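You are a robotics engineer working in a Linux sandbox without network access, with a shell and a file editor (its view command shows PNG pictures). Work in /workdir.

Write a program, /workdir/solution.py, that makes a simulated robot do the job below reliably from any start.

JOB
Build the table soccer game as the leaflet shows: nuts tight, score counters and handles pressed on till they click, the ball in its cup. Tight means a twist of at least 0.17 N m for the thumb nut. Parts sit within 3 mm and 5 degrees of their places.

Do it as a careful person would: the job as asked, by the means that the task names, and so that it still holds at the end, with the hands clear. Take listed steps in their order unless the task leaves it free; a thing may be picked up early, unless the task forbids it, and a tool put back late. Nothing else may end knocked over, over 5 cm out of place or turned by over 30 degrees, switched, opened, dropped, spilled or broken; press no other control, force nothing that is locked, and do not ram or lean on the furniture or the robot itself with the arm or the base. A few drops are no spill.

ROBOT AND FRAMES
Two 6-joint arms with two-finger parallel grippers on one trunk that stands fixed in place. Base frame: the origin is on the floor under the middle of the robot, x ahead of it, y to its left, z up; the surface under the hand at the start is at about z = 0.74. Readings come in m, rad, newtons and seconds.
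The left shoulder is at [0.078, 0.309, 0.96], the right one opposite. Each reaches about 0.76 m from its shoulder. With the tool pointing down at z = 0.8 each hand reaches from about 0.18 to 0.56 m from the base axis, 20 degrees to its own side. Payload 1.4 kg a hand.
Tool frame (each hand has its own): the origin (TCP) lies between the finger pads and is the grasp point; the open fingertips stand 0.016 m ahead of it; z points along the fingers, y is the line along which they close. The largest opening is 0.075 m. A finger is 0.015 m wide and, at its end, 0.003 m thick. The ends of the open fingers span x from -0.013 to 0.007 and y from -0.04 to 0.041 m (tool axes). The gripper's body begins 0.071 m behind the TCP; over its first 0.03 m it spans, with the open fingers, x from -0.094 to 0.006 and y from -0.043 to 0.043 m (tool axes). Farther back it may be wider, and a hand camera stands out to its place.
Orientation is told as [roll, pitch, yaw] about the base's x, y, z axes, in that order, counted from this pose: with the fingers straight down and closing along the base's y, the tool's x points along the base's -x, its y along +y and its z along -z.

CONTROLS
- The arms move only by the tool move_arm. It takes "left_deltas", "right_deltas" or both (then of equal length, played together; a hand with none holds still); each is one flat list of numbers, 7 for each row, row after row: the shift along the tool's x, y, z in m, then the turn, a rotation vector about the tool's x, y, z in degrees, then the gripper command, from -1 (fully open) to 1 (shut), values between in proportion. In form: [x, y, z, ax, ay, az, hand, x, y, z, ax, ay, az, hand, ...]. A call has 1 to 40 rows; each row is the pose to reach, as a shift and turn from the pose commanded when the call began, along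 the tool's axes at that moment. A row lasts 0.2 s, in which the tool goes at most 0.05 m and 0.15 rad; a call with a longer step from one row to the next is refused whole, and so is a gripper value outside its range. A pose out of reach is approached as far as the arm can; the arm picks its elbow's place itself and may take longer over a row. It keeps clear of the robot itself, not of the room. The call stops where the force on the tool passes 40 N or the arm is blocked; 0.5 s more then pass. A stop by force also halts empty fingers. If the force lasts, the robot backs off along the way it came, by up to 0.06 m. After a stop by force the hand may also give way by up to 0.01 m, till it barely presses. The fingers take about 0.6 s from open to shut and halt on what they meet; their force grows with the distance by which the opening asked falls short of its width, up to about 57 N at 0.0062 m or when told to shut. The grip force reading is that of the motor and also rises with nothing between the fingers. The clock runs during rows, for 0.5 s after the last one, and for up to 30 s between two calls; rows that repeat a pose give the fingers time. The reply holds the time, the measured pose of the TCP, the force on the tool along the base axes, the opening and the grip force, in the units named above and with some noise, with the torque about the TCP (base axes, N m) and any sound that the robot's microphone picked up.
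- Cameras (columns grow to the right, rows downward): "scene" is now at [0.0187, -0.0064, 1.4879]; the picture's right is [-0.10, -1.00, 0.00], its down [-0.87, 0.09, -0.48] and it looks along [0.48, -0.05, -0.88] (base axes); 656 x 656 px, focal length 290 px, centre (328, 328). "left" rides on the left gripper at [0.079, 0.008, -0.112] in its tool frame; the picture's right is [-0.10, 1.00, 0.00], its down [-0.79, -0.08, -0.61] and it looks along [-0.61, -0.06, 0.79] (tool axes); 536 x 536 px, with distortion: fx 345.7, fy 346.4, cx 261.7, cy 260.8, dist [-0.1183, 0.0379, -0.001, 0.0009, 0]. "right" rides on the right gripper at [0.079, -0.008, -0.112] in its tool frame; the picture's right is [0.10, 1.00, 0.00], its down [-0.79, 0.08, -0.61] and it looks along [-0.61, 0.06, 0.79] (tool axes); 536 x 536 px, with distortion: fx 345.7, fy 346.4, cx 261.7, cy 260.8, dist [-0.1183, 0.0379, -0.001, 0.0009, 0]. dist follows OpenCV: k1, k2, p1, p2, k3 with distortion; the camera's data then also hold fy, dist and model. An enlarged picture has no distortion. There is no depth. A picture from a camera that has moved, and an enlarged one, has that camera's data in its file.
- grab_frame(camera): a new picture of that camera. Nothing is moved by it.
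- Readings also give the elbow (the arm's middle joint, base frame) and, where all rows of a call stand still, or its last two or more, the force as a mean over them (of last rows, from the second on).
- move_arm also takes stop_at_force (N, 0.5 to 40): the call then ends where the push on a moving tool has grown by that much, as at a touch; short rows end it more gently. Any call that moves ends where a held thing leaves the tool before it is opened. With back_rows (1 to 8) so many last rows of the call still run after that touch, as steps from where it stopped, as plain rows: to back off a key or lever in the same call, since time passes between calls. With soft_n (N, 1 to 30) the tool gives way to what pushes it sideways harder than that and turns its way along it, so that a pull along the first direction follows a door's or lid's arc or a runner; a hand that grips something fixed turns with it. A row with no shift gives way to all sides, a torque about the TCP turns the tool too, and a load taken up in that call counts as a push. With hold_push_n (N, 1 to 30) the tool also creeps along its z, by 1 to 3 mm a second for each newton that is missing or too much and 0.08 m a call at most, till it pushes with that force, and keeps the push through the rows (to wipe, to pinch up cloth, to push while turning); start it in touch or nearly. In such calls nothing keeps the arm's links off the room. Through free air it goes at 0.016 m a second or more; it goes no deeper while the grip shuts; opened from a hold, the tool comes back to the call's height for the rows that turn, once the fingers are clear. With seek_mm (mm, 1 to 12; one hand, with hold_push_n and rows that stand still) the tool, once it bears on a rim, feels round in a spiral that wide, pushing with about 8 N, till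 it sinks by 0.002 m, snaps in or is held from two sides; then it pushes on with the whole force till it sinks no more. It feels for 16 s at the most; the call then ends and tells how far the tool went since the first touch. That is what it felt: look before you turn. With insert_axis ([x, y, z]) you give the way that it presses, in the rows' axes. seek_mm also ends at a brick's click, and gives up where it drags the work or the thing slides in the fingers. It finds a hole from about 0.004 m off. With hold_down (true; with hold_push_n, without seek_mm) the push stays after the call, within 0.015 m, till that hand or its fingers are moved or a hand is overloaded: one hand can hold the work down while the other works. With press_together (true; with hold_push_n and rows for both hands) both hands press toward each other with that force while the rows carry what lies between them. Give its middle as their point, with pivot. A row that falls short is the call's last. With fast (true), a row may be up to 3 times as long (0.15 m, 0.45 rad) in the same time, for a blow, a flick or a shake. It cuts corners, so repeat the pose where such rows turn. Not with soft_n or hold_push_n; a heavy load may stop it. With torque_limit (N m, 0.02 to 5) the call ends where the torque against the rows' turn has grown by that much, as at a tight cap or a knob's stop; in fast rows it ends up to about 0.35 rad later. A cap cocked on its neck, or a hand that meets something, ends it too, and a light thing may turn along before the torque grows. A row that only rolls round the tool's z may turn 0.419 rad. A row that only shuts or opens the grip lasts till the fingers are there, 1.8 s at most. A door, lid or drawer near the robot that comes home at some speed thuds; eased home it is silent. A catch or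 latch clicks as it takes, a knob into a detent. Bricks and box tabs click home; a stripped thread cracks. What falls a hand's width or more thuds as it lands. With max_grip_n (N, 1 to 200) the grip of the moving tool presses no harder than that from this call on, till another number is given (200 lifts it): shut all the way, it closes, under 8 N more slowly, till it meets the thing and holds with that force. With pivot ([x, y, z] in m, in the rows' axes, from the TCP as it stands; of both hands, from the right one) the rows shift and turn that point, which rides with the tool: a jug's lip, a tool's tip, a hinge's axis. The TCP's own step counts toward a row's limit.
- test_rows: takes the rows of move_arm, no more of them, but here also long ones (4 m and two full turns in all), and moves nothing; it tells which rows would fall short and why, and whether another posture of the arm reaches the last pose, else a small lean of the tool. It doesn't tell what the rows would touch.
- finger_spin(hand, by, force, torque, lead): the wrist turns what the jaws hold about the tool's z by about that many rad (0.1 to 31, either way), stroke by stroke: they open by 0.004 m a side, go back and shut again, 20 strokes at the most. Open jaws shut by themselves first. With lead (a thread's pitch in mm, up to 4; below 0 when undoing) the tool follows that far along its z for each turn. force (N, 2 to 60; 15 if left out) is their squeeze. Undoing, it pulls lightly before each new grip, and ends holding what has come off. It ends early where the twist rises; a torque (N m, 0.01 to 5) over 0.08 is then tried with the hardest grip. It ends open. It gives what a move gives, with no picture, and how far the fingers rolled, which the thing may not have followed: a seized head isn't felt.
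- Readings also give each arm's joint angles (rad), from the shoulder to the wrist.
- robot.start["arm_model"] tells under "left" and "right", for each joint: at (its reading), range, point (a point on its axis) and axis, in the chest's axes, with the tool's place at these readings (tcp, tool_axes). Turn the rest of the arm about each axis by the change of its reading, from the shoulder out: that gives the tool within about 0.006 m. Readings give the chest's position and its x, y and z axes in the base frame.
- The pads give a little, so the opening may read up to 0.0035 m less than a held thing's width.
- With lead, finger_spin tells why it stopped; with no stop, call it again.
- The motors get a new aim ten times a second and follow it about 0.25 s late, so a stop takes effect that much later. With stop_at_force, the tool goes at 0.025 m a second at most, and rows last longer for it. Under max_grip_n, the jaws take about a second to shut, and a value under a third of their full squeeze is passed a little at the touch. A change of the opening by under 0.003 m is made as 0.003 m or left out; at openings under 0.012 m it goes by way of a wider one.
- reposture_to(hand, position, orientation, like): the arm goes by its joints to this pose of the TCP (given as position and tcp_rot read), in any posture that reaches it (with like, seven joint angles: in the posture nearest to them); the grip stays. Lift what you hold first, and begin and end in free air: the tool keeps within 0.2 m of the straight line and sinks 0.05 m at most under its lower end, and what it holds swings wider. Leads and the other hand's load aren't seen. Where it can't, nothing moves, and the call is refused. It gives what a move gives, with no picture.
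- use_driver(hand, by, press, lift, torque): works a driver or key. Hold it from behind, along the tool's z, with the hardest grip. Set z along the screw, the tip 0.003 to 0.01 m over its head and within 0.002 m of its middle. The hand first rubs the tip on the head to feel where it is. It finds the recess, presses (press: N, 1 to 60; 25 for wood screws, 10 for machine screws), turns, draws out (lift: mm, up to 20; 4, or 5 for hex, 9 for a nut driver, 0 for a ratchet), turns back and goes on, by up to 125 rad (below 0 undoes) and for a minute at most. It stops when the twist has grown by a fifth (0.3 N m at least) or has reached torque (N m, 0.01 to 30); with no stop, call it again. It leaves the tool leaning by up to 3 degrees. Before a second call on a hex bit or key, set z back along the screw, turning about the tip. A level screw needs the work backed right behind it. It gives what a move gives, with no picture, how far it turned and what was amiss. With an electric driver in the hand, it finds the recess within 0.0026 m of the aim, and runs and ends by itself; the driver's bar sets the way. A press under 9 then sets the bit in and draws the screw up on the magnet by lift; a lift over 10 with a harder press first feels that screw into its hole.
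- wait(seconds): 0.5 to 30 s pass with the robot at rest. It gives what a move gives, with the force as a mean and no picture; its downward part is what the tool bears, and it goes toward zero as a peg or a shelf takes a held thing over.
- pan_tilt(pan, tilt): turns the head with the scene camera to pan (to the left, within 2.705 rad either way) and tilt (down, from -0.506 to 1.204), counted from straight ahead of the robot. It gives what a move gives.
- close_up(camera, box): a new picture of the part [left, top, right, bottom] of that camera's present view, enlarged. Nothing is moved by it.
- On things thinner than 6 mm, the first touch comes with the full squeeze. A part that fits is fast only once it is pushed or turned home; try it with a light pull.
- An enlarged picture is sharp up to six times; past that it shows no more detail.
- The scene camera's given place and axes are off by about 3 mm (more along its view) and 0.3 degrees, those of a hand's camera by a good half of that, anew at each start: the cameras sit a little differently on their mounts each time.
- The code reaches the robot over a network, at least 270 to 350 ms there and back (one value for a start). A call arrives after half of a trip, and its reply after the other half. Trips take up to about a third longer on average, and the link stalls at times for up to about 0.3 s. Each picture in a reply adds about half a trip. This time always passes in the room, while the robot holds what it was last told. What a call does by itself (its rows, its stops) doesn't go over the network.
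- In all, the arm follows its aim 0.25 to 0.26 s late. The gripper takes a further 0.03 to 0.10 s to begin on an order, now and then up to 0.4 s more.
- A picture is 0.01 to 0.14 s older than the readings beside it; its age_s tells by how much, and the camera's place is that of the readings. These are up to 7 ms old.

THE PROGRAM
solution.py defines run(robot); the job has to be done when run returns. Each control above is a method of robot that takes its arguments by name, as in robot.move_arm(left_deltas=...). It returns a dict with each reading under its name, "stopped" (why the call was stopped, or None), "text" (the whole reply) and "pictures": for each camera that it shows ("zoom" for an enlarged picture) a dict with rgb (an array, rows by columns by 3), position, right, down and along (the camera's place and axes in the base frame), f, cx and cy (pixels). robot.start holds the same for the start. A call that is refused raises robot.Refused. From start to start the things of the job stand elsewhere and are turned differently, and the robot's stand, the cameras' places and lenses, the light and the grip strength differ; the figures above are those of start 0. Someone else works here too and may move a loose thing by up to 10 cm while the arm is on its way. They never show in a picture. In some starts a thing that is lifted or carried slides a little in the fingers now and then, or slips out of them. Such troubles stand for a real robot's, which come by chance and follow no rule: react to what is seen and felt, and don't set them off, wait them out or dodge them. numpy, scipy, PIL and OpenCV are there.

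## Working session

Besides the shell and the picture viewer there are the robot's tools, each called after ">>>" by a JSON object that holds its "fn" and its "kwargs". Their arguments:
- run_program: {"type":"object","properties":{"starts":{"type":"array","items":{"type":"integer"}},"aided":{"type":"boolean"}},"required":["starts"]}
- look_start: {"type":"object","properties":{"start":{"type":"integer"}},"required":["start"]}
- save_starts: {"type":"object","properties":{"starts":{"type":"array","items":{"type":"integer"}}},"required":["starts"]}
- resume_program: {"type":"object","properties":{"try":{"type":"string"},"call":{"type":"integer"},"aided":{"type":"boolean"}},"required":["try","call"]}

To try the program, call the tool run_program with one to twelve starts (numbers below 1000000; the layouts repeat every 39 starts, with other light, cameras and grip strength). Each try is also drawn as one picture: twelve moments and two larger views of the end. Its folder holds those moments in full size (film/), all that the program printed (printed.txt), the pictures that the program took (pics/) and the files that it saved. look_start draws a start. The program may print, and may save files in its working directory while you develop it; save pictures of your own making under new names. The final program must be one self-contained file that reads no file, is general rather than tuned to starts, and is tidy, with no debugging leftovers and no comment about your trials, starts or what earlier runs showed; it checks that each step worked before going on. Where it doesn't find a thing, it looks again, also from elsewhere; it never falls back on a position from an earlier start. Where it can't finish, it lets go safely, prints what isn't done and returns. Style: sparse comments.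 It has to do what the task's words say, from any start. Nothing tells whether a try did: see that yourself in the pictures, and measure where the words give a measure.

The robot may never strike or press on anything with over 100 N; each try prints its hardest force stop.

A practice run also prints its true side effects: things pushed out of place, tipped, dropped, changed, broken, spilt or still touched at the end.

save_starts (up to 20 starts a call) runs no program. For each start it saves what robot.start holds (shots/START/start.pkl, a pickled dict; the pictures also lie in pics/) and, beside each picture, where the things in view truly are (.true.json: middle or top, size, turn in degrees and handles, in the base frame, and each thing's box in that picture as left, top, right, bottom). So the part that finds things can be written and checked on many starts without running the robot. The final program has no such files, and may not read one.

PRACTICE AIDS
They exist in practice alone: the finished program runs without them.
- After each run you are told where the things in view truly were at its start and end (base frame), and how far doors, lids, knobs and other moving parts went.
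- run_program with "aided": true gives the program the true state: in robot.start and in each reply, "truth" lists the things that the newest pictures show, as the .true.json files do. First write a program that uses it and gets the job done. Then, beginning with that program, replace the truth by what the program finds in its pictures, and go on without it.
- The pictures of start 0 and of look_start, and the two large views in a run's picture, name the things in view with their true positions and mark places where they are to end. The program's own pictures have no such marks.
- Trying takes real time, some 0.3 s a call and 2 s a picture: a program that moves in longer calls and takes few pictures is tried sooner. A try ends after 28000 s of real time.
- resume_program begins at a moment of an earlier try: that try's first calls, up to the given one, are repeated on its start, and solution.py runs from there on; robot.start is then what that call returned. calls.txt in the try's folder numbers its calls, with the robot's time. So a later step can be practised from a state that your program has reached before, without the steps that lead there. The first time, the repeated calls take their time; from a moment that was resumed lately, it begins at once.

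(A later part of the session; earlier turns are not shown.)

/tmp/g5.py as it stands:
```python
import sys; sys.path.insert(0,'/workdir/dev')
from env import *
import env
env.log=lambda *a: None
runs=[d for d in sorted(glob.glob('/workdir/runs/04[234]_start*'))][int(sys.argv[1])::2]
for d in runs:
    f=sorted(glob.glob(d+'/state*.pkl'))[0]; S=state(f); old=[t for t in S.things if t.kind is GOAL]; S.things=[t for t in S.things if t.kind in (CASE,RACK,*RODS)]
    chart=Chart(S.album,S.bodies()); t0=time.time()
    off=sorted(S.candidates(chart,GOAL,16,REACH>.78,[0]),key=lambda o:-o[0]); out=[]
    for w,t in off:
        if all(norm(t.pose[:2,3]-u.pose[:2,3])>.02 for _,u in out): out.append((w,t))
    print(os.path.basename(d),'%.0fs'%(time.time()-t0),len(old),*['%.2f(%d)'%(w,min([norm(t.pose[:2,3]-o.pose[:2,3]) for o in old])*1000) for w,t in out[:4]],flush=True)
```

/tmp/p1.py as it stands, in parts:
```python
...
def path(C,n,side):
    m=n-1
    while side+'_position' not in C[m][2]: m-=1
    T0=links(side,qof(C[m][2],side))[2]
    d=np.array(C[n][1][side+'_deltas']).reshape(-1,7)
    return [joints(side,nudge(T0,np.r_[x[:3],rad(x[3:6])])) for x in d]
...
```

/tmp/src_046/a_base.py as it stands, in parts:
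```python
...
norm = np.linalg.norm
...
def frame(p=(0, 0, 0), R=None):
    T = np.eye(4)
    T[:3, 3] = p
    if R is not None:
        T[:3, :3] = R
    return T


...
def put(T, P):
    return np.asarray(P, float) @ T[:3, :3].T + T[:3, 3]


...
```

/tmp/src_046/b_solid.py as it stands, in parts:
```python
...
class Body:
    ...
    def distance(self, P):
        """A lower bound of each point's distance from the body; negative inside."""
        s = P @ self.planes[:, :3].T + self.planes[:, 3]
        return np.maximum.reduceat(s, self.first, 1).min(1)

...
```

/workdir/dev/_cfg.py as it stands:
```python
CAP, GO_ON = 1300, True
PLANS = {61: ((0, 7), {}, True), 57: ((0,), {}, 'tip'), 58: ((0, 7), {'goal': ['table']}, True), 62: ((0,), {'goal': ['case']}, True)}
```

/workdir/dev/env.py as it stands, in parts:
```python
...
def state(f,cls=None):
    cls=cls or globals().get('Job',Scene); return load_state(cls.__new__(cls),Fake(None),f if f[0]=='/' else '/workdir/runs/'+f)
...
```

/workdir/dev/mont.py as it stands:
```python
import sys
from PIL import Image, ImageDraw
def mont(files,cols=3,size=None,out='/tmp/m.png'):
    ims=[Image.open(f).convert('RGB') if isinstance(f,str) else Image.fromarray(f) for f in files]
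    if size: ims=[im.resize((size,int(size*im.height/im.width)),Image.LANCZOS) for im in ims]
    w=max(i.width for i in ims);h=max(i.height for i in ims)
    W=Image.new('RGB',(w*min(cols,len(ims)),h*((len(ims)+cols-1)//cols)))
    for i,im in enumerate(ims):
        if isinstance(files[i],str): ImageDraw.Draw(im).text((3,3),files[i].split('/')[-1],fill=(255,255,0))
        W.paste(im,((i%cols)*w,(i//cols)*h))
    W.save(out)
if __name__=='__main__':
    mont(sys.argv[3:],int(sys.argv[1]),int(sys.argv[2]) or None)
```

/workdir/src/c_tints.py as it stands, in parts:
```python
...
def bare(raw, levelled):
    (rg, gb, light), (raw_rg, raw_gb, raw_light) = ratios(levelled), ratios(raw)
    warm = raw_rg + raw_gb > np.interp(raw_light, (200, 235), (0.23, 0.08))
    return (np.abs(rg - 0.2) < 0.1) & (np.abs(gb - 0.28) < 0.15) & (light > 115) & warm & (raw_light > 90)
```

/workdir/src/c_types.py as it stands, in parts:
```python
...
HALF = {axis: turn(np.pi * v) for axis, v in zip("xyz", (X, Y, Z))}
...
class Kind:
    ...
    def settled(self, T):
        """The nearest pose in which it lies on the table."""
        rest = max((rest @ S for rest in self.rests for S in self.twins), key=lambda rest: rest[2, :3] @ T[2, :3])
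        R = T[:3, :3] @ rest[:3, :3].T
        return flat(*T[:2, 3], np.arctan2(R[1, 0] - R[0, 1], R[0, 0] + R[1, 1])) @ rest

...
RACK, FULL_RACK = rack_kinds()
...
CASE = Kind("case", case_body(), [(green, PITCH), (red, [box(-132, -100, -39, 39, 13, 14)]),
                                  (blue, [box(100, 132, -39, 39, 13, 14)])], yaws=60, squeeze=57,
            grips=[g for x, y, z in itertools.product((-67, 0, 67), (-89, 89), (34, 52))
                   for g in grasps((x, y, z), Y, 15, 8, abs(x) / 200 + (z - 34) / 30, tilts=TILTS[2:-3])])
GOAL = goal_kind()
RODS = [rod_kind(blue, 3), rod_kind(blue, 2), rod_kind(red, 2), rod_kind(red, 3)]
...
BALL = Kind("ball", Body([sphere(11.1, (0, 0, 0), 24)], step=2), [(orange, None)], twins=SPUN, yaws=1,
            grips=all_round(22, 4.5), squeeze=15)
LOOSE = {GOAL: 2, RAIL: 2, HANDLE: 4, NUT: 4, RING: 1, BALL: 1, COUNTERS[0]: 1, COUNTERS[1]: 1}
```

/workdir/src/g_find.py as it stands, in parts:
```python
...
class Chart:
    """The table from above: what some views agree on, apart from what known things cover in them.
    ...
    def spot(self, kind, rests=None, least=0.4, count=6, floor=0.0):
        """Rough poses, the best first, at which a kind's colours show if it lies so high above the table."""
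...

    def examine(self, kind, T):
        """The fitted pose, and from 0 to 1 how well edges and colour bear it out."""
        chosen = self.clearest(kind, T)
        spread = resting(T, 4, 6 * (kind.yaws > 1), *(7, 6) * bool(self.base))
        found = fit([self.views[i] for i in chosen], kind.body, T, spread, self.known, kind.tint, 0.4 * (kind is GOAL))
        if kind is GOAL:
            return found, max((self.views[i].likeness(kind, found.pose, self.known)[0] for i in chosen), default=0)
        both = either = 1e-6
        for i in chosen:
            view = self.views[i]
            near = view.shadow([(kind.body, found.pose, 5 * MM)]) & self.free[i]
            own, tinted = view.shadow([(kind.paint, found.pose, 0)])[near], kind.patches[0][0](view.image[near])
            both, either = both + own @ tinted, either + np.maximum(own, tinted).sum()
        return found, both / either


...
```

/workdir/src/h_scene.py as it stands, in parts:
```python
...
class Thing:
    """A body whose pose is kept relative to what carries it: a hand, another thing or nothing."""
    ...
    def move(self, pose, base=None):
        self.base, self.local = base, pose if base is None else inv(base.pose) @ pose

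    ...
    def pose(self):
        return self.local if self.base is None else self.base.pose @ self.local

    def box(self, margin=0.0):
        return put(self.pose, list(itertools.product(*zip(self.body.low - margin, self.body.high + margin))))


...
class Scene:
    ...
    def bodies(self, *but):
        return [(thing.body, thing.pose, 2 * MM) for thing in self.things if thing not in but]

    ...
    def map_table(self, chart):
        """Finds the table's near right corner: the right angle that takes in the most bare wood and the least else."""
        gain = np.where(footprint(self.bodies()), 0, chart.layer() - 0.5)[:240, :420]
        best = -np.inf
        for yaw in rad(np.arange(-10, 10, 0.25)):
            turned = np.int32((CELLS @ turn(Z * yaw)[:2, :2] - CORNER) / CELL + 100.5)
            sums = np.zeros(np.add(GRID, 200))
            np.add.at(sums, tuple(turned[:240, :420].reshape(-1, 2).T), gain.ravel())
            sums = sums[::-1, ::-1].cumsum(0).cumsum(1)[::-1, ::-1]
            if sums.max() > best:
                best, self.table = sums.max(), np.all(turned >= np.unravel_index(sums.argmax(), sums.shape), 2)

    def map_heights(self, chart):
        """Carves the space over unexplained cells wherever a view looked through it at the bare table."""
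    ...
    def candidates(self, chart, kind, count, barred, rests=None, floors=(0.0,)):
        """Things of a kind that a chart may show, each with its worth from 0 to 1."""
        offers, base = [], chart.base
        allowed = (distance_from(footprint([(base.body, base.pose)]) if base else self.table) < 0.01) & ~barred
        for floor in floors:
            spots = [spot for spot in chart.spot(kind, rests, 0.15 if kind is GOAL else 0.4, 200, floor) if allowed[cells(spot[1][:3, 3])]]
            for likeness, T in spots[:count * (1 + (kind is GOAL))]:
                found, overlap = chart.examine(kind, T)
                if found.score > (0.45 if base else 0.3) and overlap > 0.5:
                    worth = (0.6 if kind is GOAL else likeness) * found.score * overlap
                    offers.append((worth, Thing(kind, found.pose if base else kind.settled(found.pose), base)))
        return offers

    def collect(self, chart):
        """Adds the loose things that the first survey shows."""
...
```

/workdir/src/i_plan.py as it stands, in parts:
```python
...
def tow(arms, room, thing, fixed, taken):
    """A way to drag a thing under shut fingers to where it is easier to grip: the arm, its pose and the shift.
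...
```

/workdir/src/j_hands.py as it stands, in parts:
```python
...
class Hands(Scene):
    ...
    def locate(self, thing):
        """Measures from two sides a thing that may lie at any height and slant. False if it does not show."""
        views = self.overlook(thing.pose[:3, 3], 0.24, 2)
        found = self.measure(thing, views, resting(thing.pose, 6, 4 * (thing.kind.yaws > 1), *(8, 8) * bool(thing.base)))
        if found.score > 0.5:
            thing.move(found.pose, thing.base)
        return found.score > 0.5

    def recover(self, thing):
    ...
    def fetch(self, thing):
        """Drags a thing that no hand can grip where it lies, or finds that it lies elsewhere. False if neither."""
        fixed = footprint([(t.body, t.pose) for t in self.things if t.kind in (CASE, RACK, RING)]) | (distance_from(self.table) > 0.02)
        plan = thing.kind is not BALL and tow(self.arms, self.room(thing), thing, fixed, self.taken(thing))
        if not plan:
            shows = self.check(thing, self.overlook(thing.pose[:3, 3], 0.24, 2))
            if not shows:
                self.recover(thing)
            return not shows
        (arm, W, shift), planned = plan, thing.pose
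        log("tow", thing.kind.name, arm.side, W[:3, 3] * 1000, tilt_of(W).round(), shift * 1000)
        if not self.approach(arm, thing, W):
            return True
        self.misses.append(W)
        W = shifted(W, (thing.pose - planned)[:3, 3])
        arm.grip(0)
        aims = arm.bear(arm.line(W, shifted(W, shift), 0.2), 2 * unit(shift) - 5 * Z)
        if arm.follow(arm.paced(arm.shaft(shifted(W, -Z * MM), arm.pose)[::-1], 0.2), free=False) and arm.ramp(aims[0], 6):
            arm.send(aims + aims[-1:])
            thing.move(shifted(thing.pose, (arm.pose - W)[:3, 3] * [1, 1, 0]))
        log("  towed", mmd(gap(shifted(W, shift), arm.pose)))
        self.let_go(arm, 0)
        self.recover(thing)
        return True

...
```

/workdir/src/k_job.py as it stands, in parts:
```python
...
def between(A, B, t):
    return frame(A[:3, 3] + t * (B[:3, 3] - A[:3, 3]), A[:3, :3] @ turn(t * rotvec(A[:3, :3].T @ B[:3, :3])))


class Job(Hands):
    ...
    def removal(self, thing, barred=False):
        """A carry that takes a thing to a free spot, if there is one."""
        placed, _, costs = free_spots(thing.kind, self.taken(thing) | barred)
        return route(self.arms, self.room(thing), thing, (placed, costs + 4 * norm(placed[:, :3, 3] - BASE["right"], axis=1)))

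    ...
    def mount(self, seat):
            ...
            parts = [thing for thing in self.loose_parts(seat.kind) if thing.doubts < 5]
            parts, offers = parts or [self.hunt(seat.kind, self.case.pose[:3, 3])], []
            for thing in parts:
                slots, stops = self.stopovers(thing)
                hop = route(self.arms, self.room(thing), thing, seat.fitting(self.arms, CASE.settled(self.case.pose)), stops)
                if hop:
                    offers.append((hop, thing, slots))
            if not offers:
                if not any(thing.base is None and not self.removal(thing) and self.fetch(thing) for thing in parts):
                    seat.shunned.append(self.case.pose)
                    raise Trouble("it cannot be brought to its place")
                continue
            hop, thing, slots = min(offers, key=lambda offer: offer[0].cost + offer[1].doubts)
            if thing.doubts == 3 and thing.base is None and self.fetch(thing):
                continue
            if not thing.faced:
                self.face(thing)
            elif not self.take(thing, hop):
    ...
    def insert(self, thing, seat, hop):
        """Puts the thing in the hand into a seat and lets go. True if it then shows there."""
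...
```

View /tmp/m.png

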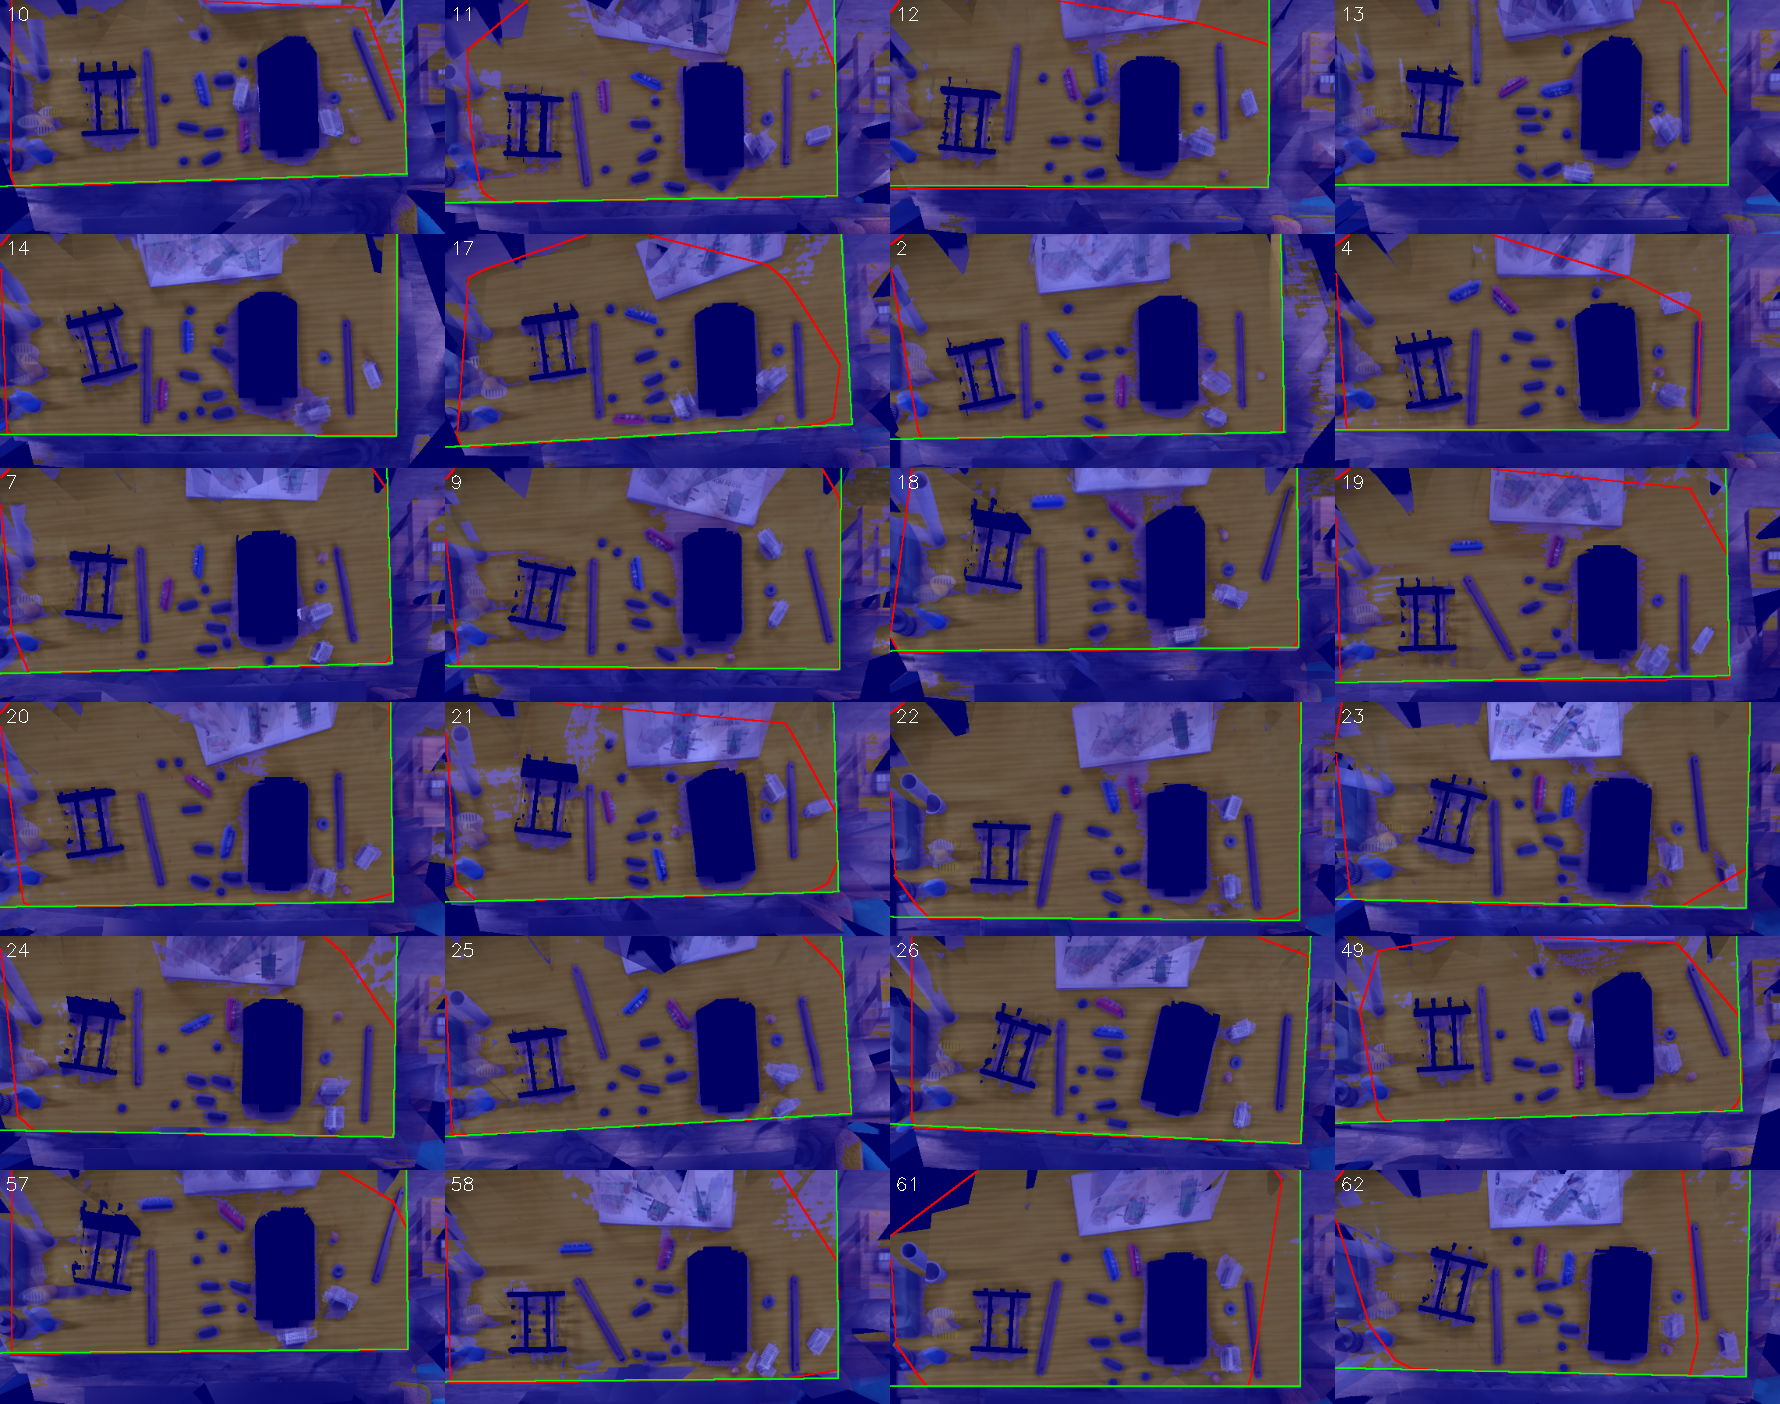

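```bash
cd /workdir; sed -i 's/chart.layer() - 0.5)\[:240/chart.layer() - 0.4)[:240/' src/h_scene.py; for d in runs/04[0-4]_start*; do echo "$d: $(grep -a -E 'TROUBLE' $d/printed.txt | sed 's/.*TROUBLE//' | sort | uniq -c | tr -s ' ' | tr '\n' ';' | cut -c1-250) thuds $(grep -a -c thud $d/calls.txt)"; done; cat src/b_solid.py src/c_parts.py
```

```text
runs/040_start0:  thuds 0
runs/040_start1:  thuds 0
runs/040_start15:  thuds 0
runs/040_start8:  thuds 0
runs/041_start0:  thuds 0
runs/041_start1:  thuds 0
runs/041_start15:  thuds 0
runs/041_start16:  thuds 0
runs/041_start3:  thuds 0
runs/041_start5:  thuds 0
runs/041_start6:  thuds 0
runs/041_start8:  thuds 0
runs/042_start10:  thuds 0
runs/042_start11:  thuds 0
runs/042_start12:  thuds 0
runs/042_start13:  thuds 0
runs/042_start14:  thuds 0
runs/042_start17:  thuds 0
runs/042_start2:  thuds 0
runs/042_start4:  thuds 0
runs/042_start7:  thuds 0
runs/042_start9:  thuds 0
runs/043_start11:  thuds 0
runs/043_start3:  thuds 0
runs/043_start4:  thuds 0
runs/043_start7:  thuds 0
runs/043_start9:  thuds 0
runs/044_start18:  thuds 0
runs/044_start19:  thuds 0
runs/044_start20:  thuds 0
runs/044_start21:  thuds 0
runs/044_start22:  thuds 0
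runs/044_start23:  thuds 0
runs/044_start24:  thuds 0
runs/044_start25:  thuds 0
runs/044_start26:  thuds 0
runs/044_start49:  thuds 0


# ---------------------------------------------------------------- solid models (dimensions in mm)

def box(x0, x1, y0, y1, z0, z1):
    return np.array([[(x0, y0, z), (x1, y0, z), (x1, y1, z), (x0, y1, z)] for z in (z0, z1)], float)


def lathe(profile, at=(0, 0, 0), axis=2, sides=16):
    """A convex body of revolution from (height, radius) pairs."""
    a = (np.arange(sides) + 0.5) * 2 * np.pi / sides
    rings = np.array([np.c_[r * np.cos(a), r * np.sin(a), np.full(sides, h)] for h, r in profile])
    return np.roll(rings, axis - 2, axis=2) + at


def circle(r, at=(0, 0, 0), axis=2, sides=24):
    ring = lathe([(0, r)], at, axis, sides)[0]
    return list(zip(ring, np.roll(ring, -1, 0)))


def outline(*corners):
    return list(zip(corners[:-1], corners[1:]))


class Body:
    """Convex solids, with sample points on their edges and on marks drawn on them."""

    def __init__(self, solids, marks=(), stripes=(), step=4.0):
        self.solids = [np.asarray(s, float) * MM for s in solids]
        planes, self.first, edges = [], [], []
        for s in self.solids:
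            mid, nxt = s.mean((0, 1)), np.roll(s, -1, 1)
            side = unit(np.cross(nxt[1:] - s[:-1], s[1:] - nxt[:-1]))
            side *= np.sign(np.sum(side * (s[:-1] + nxt[1:] - 2 * mid), -1))[..., None]
            caps = [unit(np.cross(r[1] - r[0], r[2] - r[0])) for r in (s[0], s[-1])]
            caps = [n * np.sign(n @ (r[0] - mid)) for n, r in zip(caps, (s[0], s[-1]))]
            normals = np.r_[side.reshape(-1, 3), caps]
            self.first.append(sum(map(len, planes)))
            planes.append(np.c_[normals, -(s.reshape(-1, 3) @ normals.T).max(0)])
            bands = [np.tile(caps[0], (s.shape[1], 1)), *side, np.tile(caps[1], (s.shape[1], 1))]
            for i, ring in enumerate(s):
                edges += zip(ring, nxt[i], bands[i], bands[i + 1], itertools.repeat(0))
                if i:
                    edges += zip(s[i - 1], ring, bands[i], np.roll(bands[i], 1, 0), itertools.repeat(0))
        self.planes = np.concatenate(planes)
        for kind, lines in ((1, marks), (2, stripes)):
            edges += [(np.array(a) * MM, np.array(b) * MM, Z, Z, kind) for a, b in lines]
        rows = []
        for a, b, n1, n2, kind in edges:
            n = int(norm(b - a) / (step * MM) + 0.613) or 1
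            rows += [np.r_[a + (b - a) * (i + 0.5) / n, unit(b - a), n1, n2, kind, norm(b - a) / n]
                     for i in range(n)]
        rows = np.array(rows)
        p, n1, n2 = rows[:, :3], rows[:, 6:9], rows[:, 9:12]
        covered = self.inside(p + (n1 - n2) * 2e-4) != self.inside(p + (n2 - n1) * 2e-4)
        buried = self.inside(p + (n1 + n2) * 2e-4)
        square = np.abs(np.sum(n1 * n2, 1)) < 0.1
        rows = rows[(rows[:, 12] > 0) | ~(buried | (covered & square))]
        self.p, self.dir, self.n1, self.n2 = (rows[:, i:i + 3] for i in (0, 3, 6, 9))
        self.kind, self.length = rows[:, 12].astype(int), rows[:, 13]
        self.sharp = np.sum(self.n1 * self.n2, 1) < 0.3
        self.corners = np.concatenate([s.reshape(-1, 3) for s in self.solids])
        self.low, self.high = self.corners.min(0), self.corners.max(0)

    def distance(self, P):
        """A lower bound of each point's distance from the body; negative inside."""
        s = P @ self.planes[:, :3].T + self.planes[:, 3]
        return np.maximum.reduceat(s, self.first, 1).min(1)

    def inside(self, P):
        return self.distance(P) < 0

    def hides(self, P, eye, grow):
        sp = (P @ self.planes[:, :3].T + (self.planes[:, 3] - grow)).astype(np.float32)
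        se = (self.planes[:, :3] @ eye + self.planes[:, 3] - grow).astype(np.float32)
        t = sp / (sp - se + 1e-12)
        enter = np.where(sp > 0, np.where(se > 0, 2, t), 0)
        leave = np.where((se > 0) & (sp <= 0), t, 1)
        return (np.maximum.reduceat(enter, self.first, 1) < np.minimum.reduceat(leave, self.first, 1)).any(1)

    def seen(self, eye):
        """The samples that form a visible edge from this eye point, and which of them are outlines."""
        v = eye - self.p
        f1, f2 = np.sum(v * self.n1, 1) > 0, np.sum(v * self.n2, 1) > 0
        i = np.flatnonzero((f1 != f2) | (self.sharp & f1) | (self.kind > 0))
        i = i[~self.hides(self.p[i], eye, -0.15 * MM)]
        return i, (f1 != f2)[i]


@functools.lru_cache(None)
def hand_at(width, camera=True):
    """Fingers, gripper body and camera in the tool's frame, at this opening."""
    solids = [box(-96, 6, -45, 45, -100, -62), box(-78, -10, -34, 34, -240, -100)]
    solids += [box(-10, 98, -24, 24, -134, -98)] * camera
    for s in (1, -1):
        def ring(z, x0, x1, thick):
            inner, outer = s * width / 2, s * (width / 2 + thick)
            return [(x0, inner, z), (x1, inner, z), (x1, outer, z), (x0, outer, z)]
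        solids += [[ring(16, -12, 2, 3), ring(-25, -52, 4, 16)],
                   [ring(-25, -52, 4, 16), ring(-48, -96, 5, 26), ring(-71, -96, 6, 26)]]
    return Body(solids, step=10)


def sphere(r, at, sides=16):
    return lathe([(r * np.sin(a), r * np.cos(a)) for a in np.linspace(-1.35, 1.35, sides // 2)], at, sides=sides)


def slotted_wall(span, slots, bottom, top):
    cuts = [-span] + [x + e * 3.8 for x in slots for e in (-1, 1)] + [span]
    return [box(-span, span, 83, 95, 0, bottom)] + [box(a, b, 83, 95, bottom, top) for a, b in zip(cuts[::2], cuts[1::2])]


def mirrored(solids, *axes):
    for axis in axes:
        solids = solids + [np.asarray(s) * (1 - 2 * np.eye(3)[axis]) for s in solids]
    return solids


FEET = 4
SLOTS = (-100, -34, 34, 100)
CUP = (-163.8, -68)
NETS = [(frame(np.array(at) * MM, np.transpose([Y, up, np.cross(Y, up)])), pitch)
        for at, up, pitch in (((0.4, 0, 20), -X, (5.8, 3.8)), ((15, 0, -0.3), Z, (6.5, 6.6)), ((12, 0, -0.3), -Z, (6.5, 6.6)))]
MEN = {2: (-28, 28), 3: (-46, 0, 46)}


def case_body():
    z = 10.2
    solids = [box(-150, 150, -83, 83, 0, 10), lathe([(28, 12.8), (35.7, 12.8)], (*CUP, 0))]
    solids += mirrored(slotted_wall(150, SLOTS, 47, 54), 1)
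    solids += mirrored([box(150, 172.5, -40, 40, 0, 10), box(172.5, 175.5, -40, 40, 0, 17.5)], 0)
    solids += mirrored([box(138, 150, 31, 83, 0, 54), lathe([(54, 3), (76.5, 3), (78, 2)], (132, 89, 0), sides=12),
                        lathe([(54, 2.3), (62, 1.5)], (144, 42, 0), sides=12)], 0, 1)
    marks = circle(7.9, (*CUP, 35.7))
    stripes = outline((132, 76.7, z), (-132, 76.7, z), (-132, -76.7, z), (132, -76.7, z), (132, 76.7, z))
    stripes += [((0, -76.7, z), (0, 76.7, z))] + circle(24.4, (0, 0, z), sides=48)
    for s in (1, -1):
        stripes += outline((s * 132, 39.5, z), (s * 99.9, 39.5, z), (s * 99.9, -39.5, z), (s * 132, -39.5, z))
        marks += [((s * 138, -83, z), (s * 138, 83, z)), ((-138, s * 83, z), (138, s * 83, z))]
    feet = box(-100, 100, -60, 60, 0, FEET)
    return Body([s + Z * FEET for s in solids] + [feet], marks + Z * FEET, stripes + Z * FEET)


def goal_body():
    solids = [box(12, 15, -27.2, 27.2, 0, 40), box(-15, 12, -27.2, 27.2, 37, 40), box(-15, -12, -27.2, 27.2, 30, 37)]
    solids += mirrored([box(-15, 15, 27.2, 30, 0, 40), box(-2, 1.2, 30, 36, 0, 40)], 1)
    net = outline(*[(x, y, 40.2) for x, y in ((-9.6, 22.8), (9.6, 22.8), (9.6, -22.8), (-9.6, -22.8), (-9.6, 22.8))])
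    return Body([s - [0, 0, 20] for s in solids], np.array(net) - [0, 0, 20], step=3)


def rod_solids(men):
    """The coloured solids and the others; the bare end points along y."""
    painted = [lathe([(-122, 4), (-113, 4)], axis=1, sides=12)]
    plain = [lathe([(-113, 3), (149.5, 3)], axis=1, sides=12)] + mirrored([lathe([(63, 6), (69, 6)], axis=1, sides=12)], 1)
    for y in MEN[men]:
        painted += [box(-4.9, 4.9, y - 7.3, y + 7.3, -11.7, 6.9), sphere(5, (0, y, 13), 10),
                    box(-3.7, 3.7, y - 5.6, y + 5.6, -35.6, -30)]
        plain += [box(-3.8, 3.8, y - 5.5, y + 5.5, -30, -11.7)]
    return painted, plain


def counter_solids():
    painted = [box(-6.9, 6.9, -49.9, 49.9, 0, 9.8)] + mirrored([box(-4.7, 4.7, 31.3, 35.4, 9.8, 24)], 1)
    beads = [lathe([(-3, 4.6), (-1.5, 5.9), (1.5, 5.9), (3, 4.6)], (0, 7.5 * i, 17.5), 1, 10) for i in range(-2, 3)]
    return painted + beads[::2], beads[1::2]
```

```bash
cd /workdir; ls runs/044_start26 | head -30; cat dev/lf.sh; for d in runs/04[1-4]_start*; do f=$(ls $d/log*.txt $d/*.log 2>/dev/null | head -1); echo "$d: $(cat $f | grep -a -E 'TROUBLE' | sed 's/.*TROUBLE//' | sort | uniq -c | tr -s ' ' | tr '\n' ';' | cut -c1-250)"; done
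```

```text
calls.txt
film
film.png
fits.pkl
log.txt
pics
printed.txt
solution.py
state0065.pkl
state0097.pkl
state0153.pkl
state0203.pkl
state0255.pkl
state0296.pkl
state0324.pkl
state0348.pkl
state0375.pkl
state0506.pkl
state0691.pkl
state0794.pkl
state0813.pkl
state0886.pkl
state0964.pkl
state1047.pkl
state1065.pkl
tape00.pkl
tape01.pkl
tape02.pkl
tape03.pkl
tape04.pkl
#!/bin/bash
# lf.sh RUN from to [pattern to drop]: compact log
awk -F'[][ ]' -v a=$2 -v b=$3 '$2>=a && $2<=b' /workdir/runs/$1/log.txt | grep -v "${4:-  fit \|hover\|at grasp\|CHECKP\|laid}" | sed 's/array//g; s/  */ /g; s/\(\.[0-9]\)[0-9]*/\1/g; s/\[ /[/g' | cut -c1-${5:-150}
runs/041_start0:  1 a red score counter was not found;
runs/041_start1:  3 it did not go in;
runs/041_start15:  3 it cannot be brought to its place;
runs/041_start16: 
runs/041_start3:  12 it cannot be brought to its place; 1 it did not go in; 4 test drop; 1 the way for the case could not be cleared;
runs/041_start5:  5 it cannot be brought to its place; 1 it did not go in; 3 test drop; 1 the red score counter was dropped; 2 the side rail was dropped;
runs/041_start6:  1 a move was refused: row 13 steps farther than a row can; nothing moved; 1 it did not click; 1 it did not go in;
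runs/041_start8: 
runs/042_start10:  1 a handle was not found; 1 it cannot be brought to its place; 1 it cannot be pressed; 1 it did not click; 3 it did not go in;
runs/042_start11: 
runs/042_start12:  8 it did not go in; 1 the side rail was dropped;
runs/042_start13:  8 it did not go in; 1 it does not get tight;
runs/042_start14:  1 it did not go in; 1 the side rail was dropped;
runs/042_start17:  1 it did not go in; 1 the case is not where it was;
runs/042_start2: 
runs/042_start4:  9 it cannot be brought to its place; 36 the way for the case could not be cleared;
runs/042_start7: 
runs/042_start9: 
runs/043_start11:  1 it did not go in;
runs/043_start3: 
runs/043_start4: 
runs/043_start7: 
runs/043_start9:  2 test drop;
runs/044_start18:  1 a goal was not found; 5 a thumb nut was not found; 13 it cannot be brought to its place; 7 it cannot be pressed;
runs/044_start19:  9 a ball was not found; 8 a move was cut short; 1 it cannot be brought to its place; 1 it cannot be pressed;
runs/044_start20:  1 it did not go in;
runs/044_start21:  3 it cannot be pressed;
runs/044_start22:  9 a move was cut short; 18 the case was not found;
runs/044_start23:  1 a goal was not found; 10 it cannot be brought to its place; 1 the case is not where it was; 34 the way for the case could not be cleared;
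runs/044_start24:  1 it did not go in;
runs/044_start25:  1 a blue score counter was not found; 2 it did not go in; 35 the case was not found; 1 the side rail was dropped;
runs/044_start26:  1 the case is not where it was; 27 the way for the case could not be cleared;
runs/044_start49:  2 a goal was not found;
```

```bash
cd /workdir; python3 - <<'E'
import sys; sys.path.insert(0,'/tmp'); from ed import *
sub('h_scene','''    def box(self, margin=0.0):
        return put(self.pose, list(''','''    def buried(self):
        """Whether its pose cannot be true, as it would lie within what carries it."""
        return self.base is not None and self.base.body.distance(put(self.local, self.body.p)).min() < -0.004

    def box(self, margin=0.0):
        return put(self.pose, list(''')
between('h_scene','            for likeness, T in spots[:count','        return offers','''            spots = spots[:count * (1 + (kind is GOAL))]
            if kind is GOAL and rests is None:
                spots += [(likeness, frame(T[:3, 3], HALF["z"] @ T[:3, :3])) for likeness, T in spots if abs(T[2, 0]) > 0.7]
            for likeness, T in spots:
                found, overlap = chart.examine(kind, T, base is not None and floor > 0.02)
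                thing = Thing(kind, found.pose if base else kind.settled(found.pose), base)
                if found.score > (0.45 if base else 0.3) and overlap > 0.5 and not thing.buried():
                    offers.append(((0.6 if kind is GOAL else likeness) * found.score * overlap, thing))
''')
sub('g_find','def examine(self, kind, T):','def examine(self, kind, T, perched):')
sub('g_find','*(7, 6) * bool(self.base))','*(7, 6) * perched)')
sub('j_hands','''        if found.score > 0.5:
            thing.move(found.pose, thing.base)
        return found.score > 0.5
''','''        if found.score > 0.5:
            thing.move(found.pose, thing.base)
        return found.score > 0.5 and not thing.buried()
''')
sub('k_job','''                if not any(thing.base is None and not self.removal(thing) and self.fetch(thing) for thing in parts):
''','''                if not any(not self.removal(thing) and self.fetch(thing) for thing in parts if thing.kind not in RODS or not thing.base):
''')
sub('j_hands','plan = thing.kind is not BALL and tow(','plan = thing.kind is not BALL and not thing.base and tow(')
E
grep -n "examine" src/* dev/*.py /tmp/g5.py | head; cat dev/x8.py; cat dev/ck.py | head -40
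```

```text
src/g_find.py:54:    def examine(self, kind, T, perched):
src/h_scene.py:304:                found, overlap = chart.examine(kind, T, base is not None and floor > 0.02)
dev/det.py:11:            f,o=C.examine(K,T); out.append(f'{T[0,3]*100:.0f},{T[1,3]*100:.0f}:{s*100:.0f}/{f.score*100:.0f}/{o*100:.0f}')


# ======================== dev scenarios
class Cap(BaseException): pass
DROPS = {}
_travel = Scene.travel
def _dropping(self, arm, T, rest=2, alone=True):
    if _TAPE[0].t > CAP: raise Cap()
    load = self.load(arm)
    key = load and next((k for k in DROPS if k in load.kind.name and DROPS[k]), None)
    if key and (DROPS[key][0] == 'table' or norm((T @ load.local - self.case.pose)[:2, 3]) < 0.22):
        where = DROPS[key].pop(0)
        P = np.r_[arm.hand.corners, put(load.local, load.body.corners)]
        if where == 'table':
            W = shifted(arm.pose, 0.03 * unit((T - arm.pose)[:3, 3] * [1, 1, 0]))
        else:
            d = (self.case.pose - T @ load.local)[:3, 3] * [1, 1, 0]
            W = shifted(T, d * min(0.075 / norm(d), 1) + [0, 0.01, 0])
            W = W @ frame(R=turn(Z * 0.25 * np.sign(arm.reading_for(W)[5])))
        _travel(self, arm, arm.lifted(W, max(-self.headroom(W, P), 0)), 0)
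        log('TEST DROP', load.kind.name, where, load.pose[:3, 3] * 1000)
        arm.grip(OPEN)
        raise Trouble('test drop')
    return _travel(self, arm, T, rest, alone)
Scene.travel = _dropping


def run(robot):
    robot = Tape(robot)
    S = Job(robot)
    start = int(os.getcwd().split('start')[-1])
    steps, drops, light = PLANS.get(start, (range(8), {}, False))
    DROPS.update(drops)
    S.steps = [S.steps[i][:1] if light and i in (4, 5, 6) else S.steps[i] for i in steps]
    if light == 'weak':
        S.steps[-1] = [handle_seat(r) for r in S.steps[0]]
        S.press = lambda loads, limit: Job.press(S, loads, 10)
    elif light is True: S.screw = S.clamp = S.centre = lambda seat: None
    try:
        S.survey(); checkpoint(S, True)
        if light == 'tip':
            for k, g in enumerate(S.loose_parts(GOAL)):
                placed, _, costs = free_spots(GOAL, S.taken(g)); sel = placed[:, 2, 0] * (1 - 2 * k) > 0.5
                for _ in range(3):
                    hop = route(S.arms, S.room(g), g, (placed[sel], costs[sel]))
                    if hop and g in S.things and S.take(g, hop):
                        S.lay(g, hop.pose, hop.openings[1]); log('TIPPED', g.pose[:3] @ np.diag([1, 1, 1, 1000])); S.recover(g); log('NOW', S.things[-1].pose[:3] @ np.diag([1, 1, 1, 1000])); break
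        for step in S.steps:
            try: S.work_through(step)
            except Exception as e:
                log('GAVE UP', e, '' if isinstance(e, Trouble) else traceback.format_exc()); print('GAVE UP', repr(e)); checkpoint(S)
                if not GO_ON: break
                try: S.regroup()
                except Trouble: pass
        S.finish()
        log('END', [s.name for s in S.seats() if not s.done]); print('not done:', [s.name for s in S.seats() if not s.done])
    except (Exception, Cap):
        log(traceback.format_exc()); print(traceback.format_exc()[-300:]); checkpoint(S)


# ======================== dev checkpoints
import os, sys
def _named():
    g = globals(); out = {}
    for k in [*LOOSE, *RODS, CASE, RACK]: out['K' + k.name] = k; out['B' + k.name] = k.body
    out['KFULL'] = FULL_RACK; out['BFULL'] = FULL_RACK.body
    for n in ('Thing', 'Scene', 'Arm', 'Calibration', 'View', 'Body', 'Hands', 'Planner', 'Job', 'Seat', 'Hop'):
        if n in g: out['C' + n] = g[n]
    return out
def save_state(S, name, album=False):
    ids = {id(v): k for k, v in _named().items()}; ids[id(S.left.robot)] = 'robot'
    class P(pickle.Pickler):
        def persistent_id(s, o): return ids.get(id(o))
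    keep = S.album
    if not album: S.album = []
    with open(name, 'wb') as f: P(f).dump({k: v for k, v in S.__dict__.items() if not callable(v)})
    S.album = keep
def load_state(S, robot, name):
    names = dict(_named(), robot=robot)
    class U(pickle.Unpickler):
        def persistent_load(s, k): return names[k]
    S.__dict__.update(U(open(name, 'rb')).load()); return S
def checkpoint(S, album=False):
    t = _TAPE[0]
    try: save_state(S, f'state{t.n:04d}.pkl', album); log('CHECKPOINT', t.n)
    except Exception as e: log('CHECKPOINT FAILED', e)


_measure = Hands.measure
def _logged_measure(self, thing, views, spread, T=None):
    T0 = thing.pose if T is None else T
    found = _measure(self, thing, views, spread, T)
    t = _TAPE[0]
    if t is not None and t.f:
        vs = []
        for v in views:
            new = not hasattr(v, 'vid')
            if new: v.vid = (t.n, id(v))
```

```bash
cd /workdir; cat > /tmp/c12.py <<'E'
import sys; sys.path.insert(0,'/workdir/dev')
from env import *; import env
env.log=lambda *a: None
for d in sorted(glob.glob('/workdir/runs/04[247]_start*'))[int(sys.argv[1])::2]:
    S=state(sorted(glob.glob(d+'/state*.pkl'))[0]); old=[t for t in S.things if t.kind in LOOSE]; oldh=S.heights
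    pics=sorted(glob.glob(d+'/pics/*_zoom.png'),key=lambda p:int(os.path.basename(p).split('_')[0]))
    for v,p in zip(S.album,pics):
        v.bare=bare(cv2.GaussianBlur(np.float32(Image.open(p).convert('RGB')),(0,0),0.7),v.image)
    S.things=[t for t in S.things if t.kind in (CASE,RACK,*RODS)]; chart=Chart(S.album,S.bodies())
    S.map_table(chart); S.collect(chart); S.map_heights(chart); new=[t for t in S.things if t.kind in LOOSE]
    f=lambda A,B:['%s %d,%d'%(a.kind.name,*a.pose[:2,3]*1000) for a in A if not any(b.kind is a.kind and norm(a.pose[:2,3]-b.pose[:2,3])<.01 for b in B)]
    print(os.path.basename(d),len(new),'gone',f(old,new),'new',f(new,old),'tall cells',(oldh>0).sum(),(S.heights>0).sum(),flush=True)
E
(OMP_NUM_THREADS=1 python3 /tmp/c12.py 0 > /tmp/o0.txt 2>&1 &  OMP_NUM_THREADS=1 python3 /tmp/c12.py 1 > /tmp/o1.txt 2>&1; wait); cat /tmp/o0.txt /tmp/o1.txt
```

```text
042_start10 16 gone [] new [] tall cells 10639 10639
042_start12 16 gone [] new [] tall cells 11365 11361
042_start14 16 gone [] new [] tall cells 17544 17526
042_start2 15 gone [] new [] tall cells 16816 16778
042_start7 16 gone [] new [] tall cells 12136 12037
044_start18 16 gone [] new [] tall cells 14729 14729
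044_start20 16 gone [] new [] tall cells 15815 15743
044_start22 16 gone [] new [] tall cells 20538 19175
044_start24 16 gone [] new [] tall cells 18267 16703
044_start26 16 gone [] new [] tall cells 22815 22713
047_start57 16 gone [] new [] tall cells 14674 14640
047_start61 15 gone [] new [] tall cells 22223 21708
042_start11 16 gone [] new [] tall cells 16519 16410
042_start13 15 gone [] new [] tall cells 13298 13296
042_start17 16 gone [] new [] tall cells 17273 17196
042_start4 16 gone [] new [] tall cells 16468 15659
042_start9 16 gone [] new [] tall cells 16775 16775
044_start19 16 gone [] new [] tall cells 17819 13074
044_start21 16 gone [] new [] tall cells 21170 19264
044_start23 16 gone [] new ['goal 294,-526'] tall cells 22347 22347
044_start25 16 gone [] new [] tall cells 13509 13496
044_start49 16 gone [] new [] tall cells 10758 10242
047_start58 16 gone [] new [] tall cells 18459 17809
047_start62 16 gone [] new ['side rail 519,-444', 'goal 293,-526'] tall cells 21967 21899
```

```bash
cd /workdir; cat > /tmp/c13.py <<'E'
import sys; sys.path.insert(0,'/workdir/dev')
from env import *; import env
env.log=lambda *a: None
for d in sys.argv[1:]:
    d='/workdir/runs/'+d
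    S=state(sorted(glob.glob(d+'/state*.pkl'))[0]); old=[t for t in S.things if t.kind in LOOSE]
    miss=[k for k,n in LOOSE.items() if sum(t.kind is k for t in old)<n]
    S.things=[t for t in S.things if t.kind in (CASE,RACK,*RODS)]; chart=Chart(S.album,S.bodies()); S.map_table(chart)
    for k in miss:
        print(d,k.name,[(t.pose[:2,3]*1000).round() for t in old if t.kind is k])
        for l,T in chart.spot(k,[0],0.1,8):
            f,o=chart.examine(k,T,False); print('   ',(T[:2,3]*1000).round(),round(l,2),round(f.score,2),round(o,2))
E
OMP_NUM_THREADS=1 python3 /tmp/c13.py 042_start2 047_start61 042_start13
```

```text
/workdir/runs/042_start2 ball []
    [375. 602.] 0.58 0.1 0.55
    [830. 250.] 0.28 0.45 0.22
    [808. 113.] 0.24 0.22 0.2
    [ 392. -475.] 0.2 0.43 0.22
    [828.  58.] 0.16 0.11 0.12
    [432. 610.] 0.15 0.03 0.23
    [775.  93.] 0.11 0.13 0.19
/workdir/runs/047_start61 ball []
    [ 188. -317.] 0.64 0.66 0.48
    [345. 568.] 0.29 0.13 0.37
    [360. 540.] 0.24 0.06 0.36
/workdir/runs/042_start13 side rail [array([ 548., -400.])]
    [ 540. -395.] 0.71 0.73 0.9
    [698. 273.] 0.47 0.33 0.53
    [700. 273.] 0.47 0.33 0.54
    [702. 273.] 0.47 0.33 0.54
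    [705. 273.] 0.47 0.33 0.55
    [ 392. -548.] 0.23 0.08 0.31
    [ 515. -548.] 0.21 0.08 0.22
    [ 470. -548.] 0.21 0.09 0.26
```

```bash
cd /workdir; sed -i 's/and overlap > 0.5 and not/and overlap > 0.43 and not/' src/h_scene.py; printf 'CAP, GO_ON = 6000, True\nPLANS = {}\n' > dev/_cfg.py; python3 dev/final.py /tmp/final_test.py; python3 dev/build.py rec ck _cfg x8; rm -rf /tmp/src_048; cp -r src /tmp/src_048; cat dev/dr.sh; df -h /workdir | tail -1; du -sh runs
```

```text
never used _
2519 lines, longest 151
2697 lines
#!/bin/bash
cat /tmp/d0.txt /tmp/d1.txt | sed "s/'carry': /c/; s/'haul': /h/; s/'tow': /t/; s/HAUL//g; s/H40.40/H/g; s/ball rise/br/; s/ N2[0-9][0-9]/ N/g" | cut -c1-${1:-330}
/dev/vda        252G   12G   70G  15% /
9.6G	runs
```

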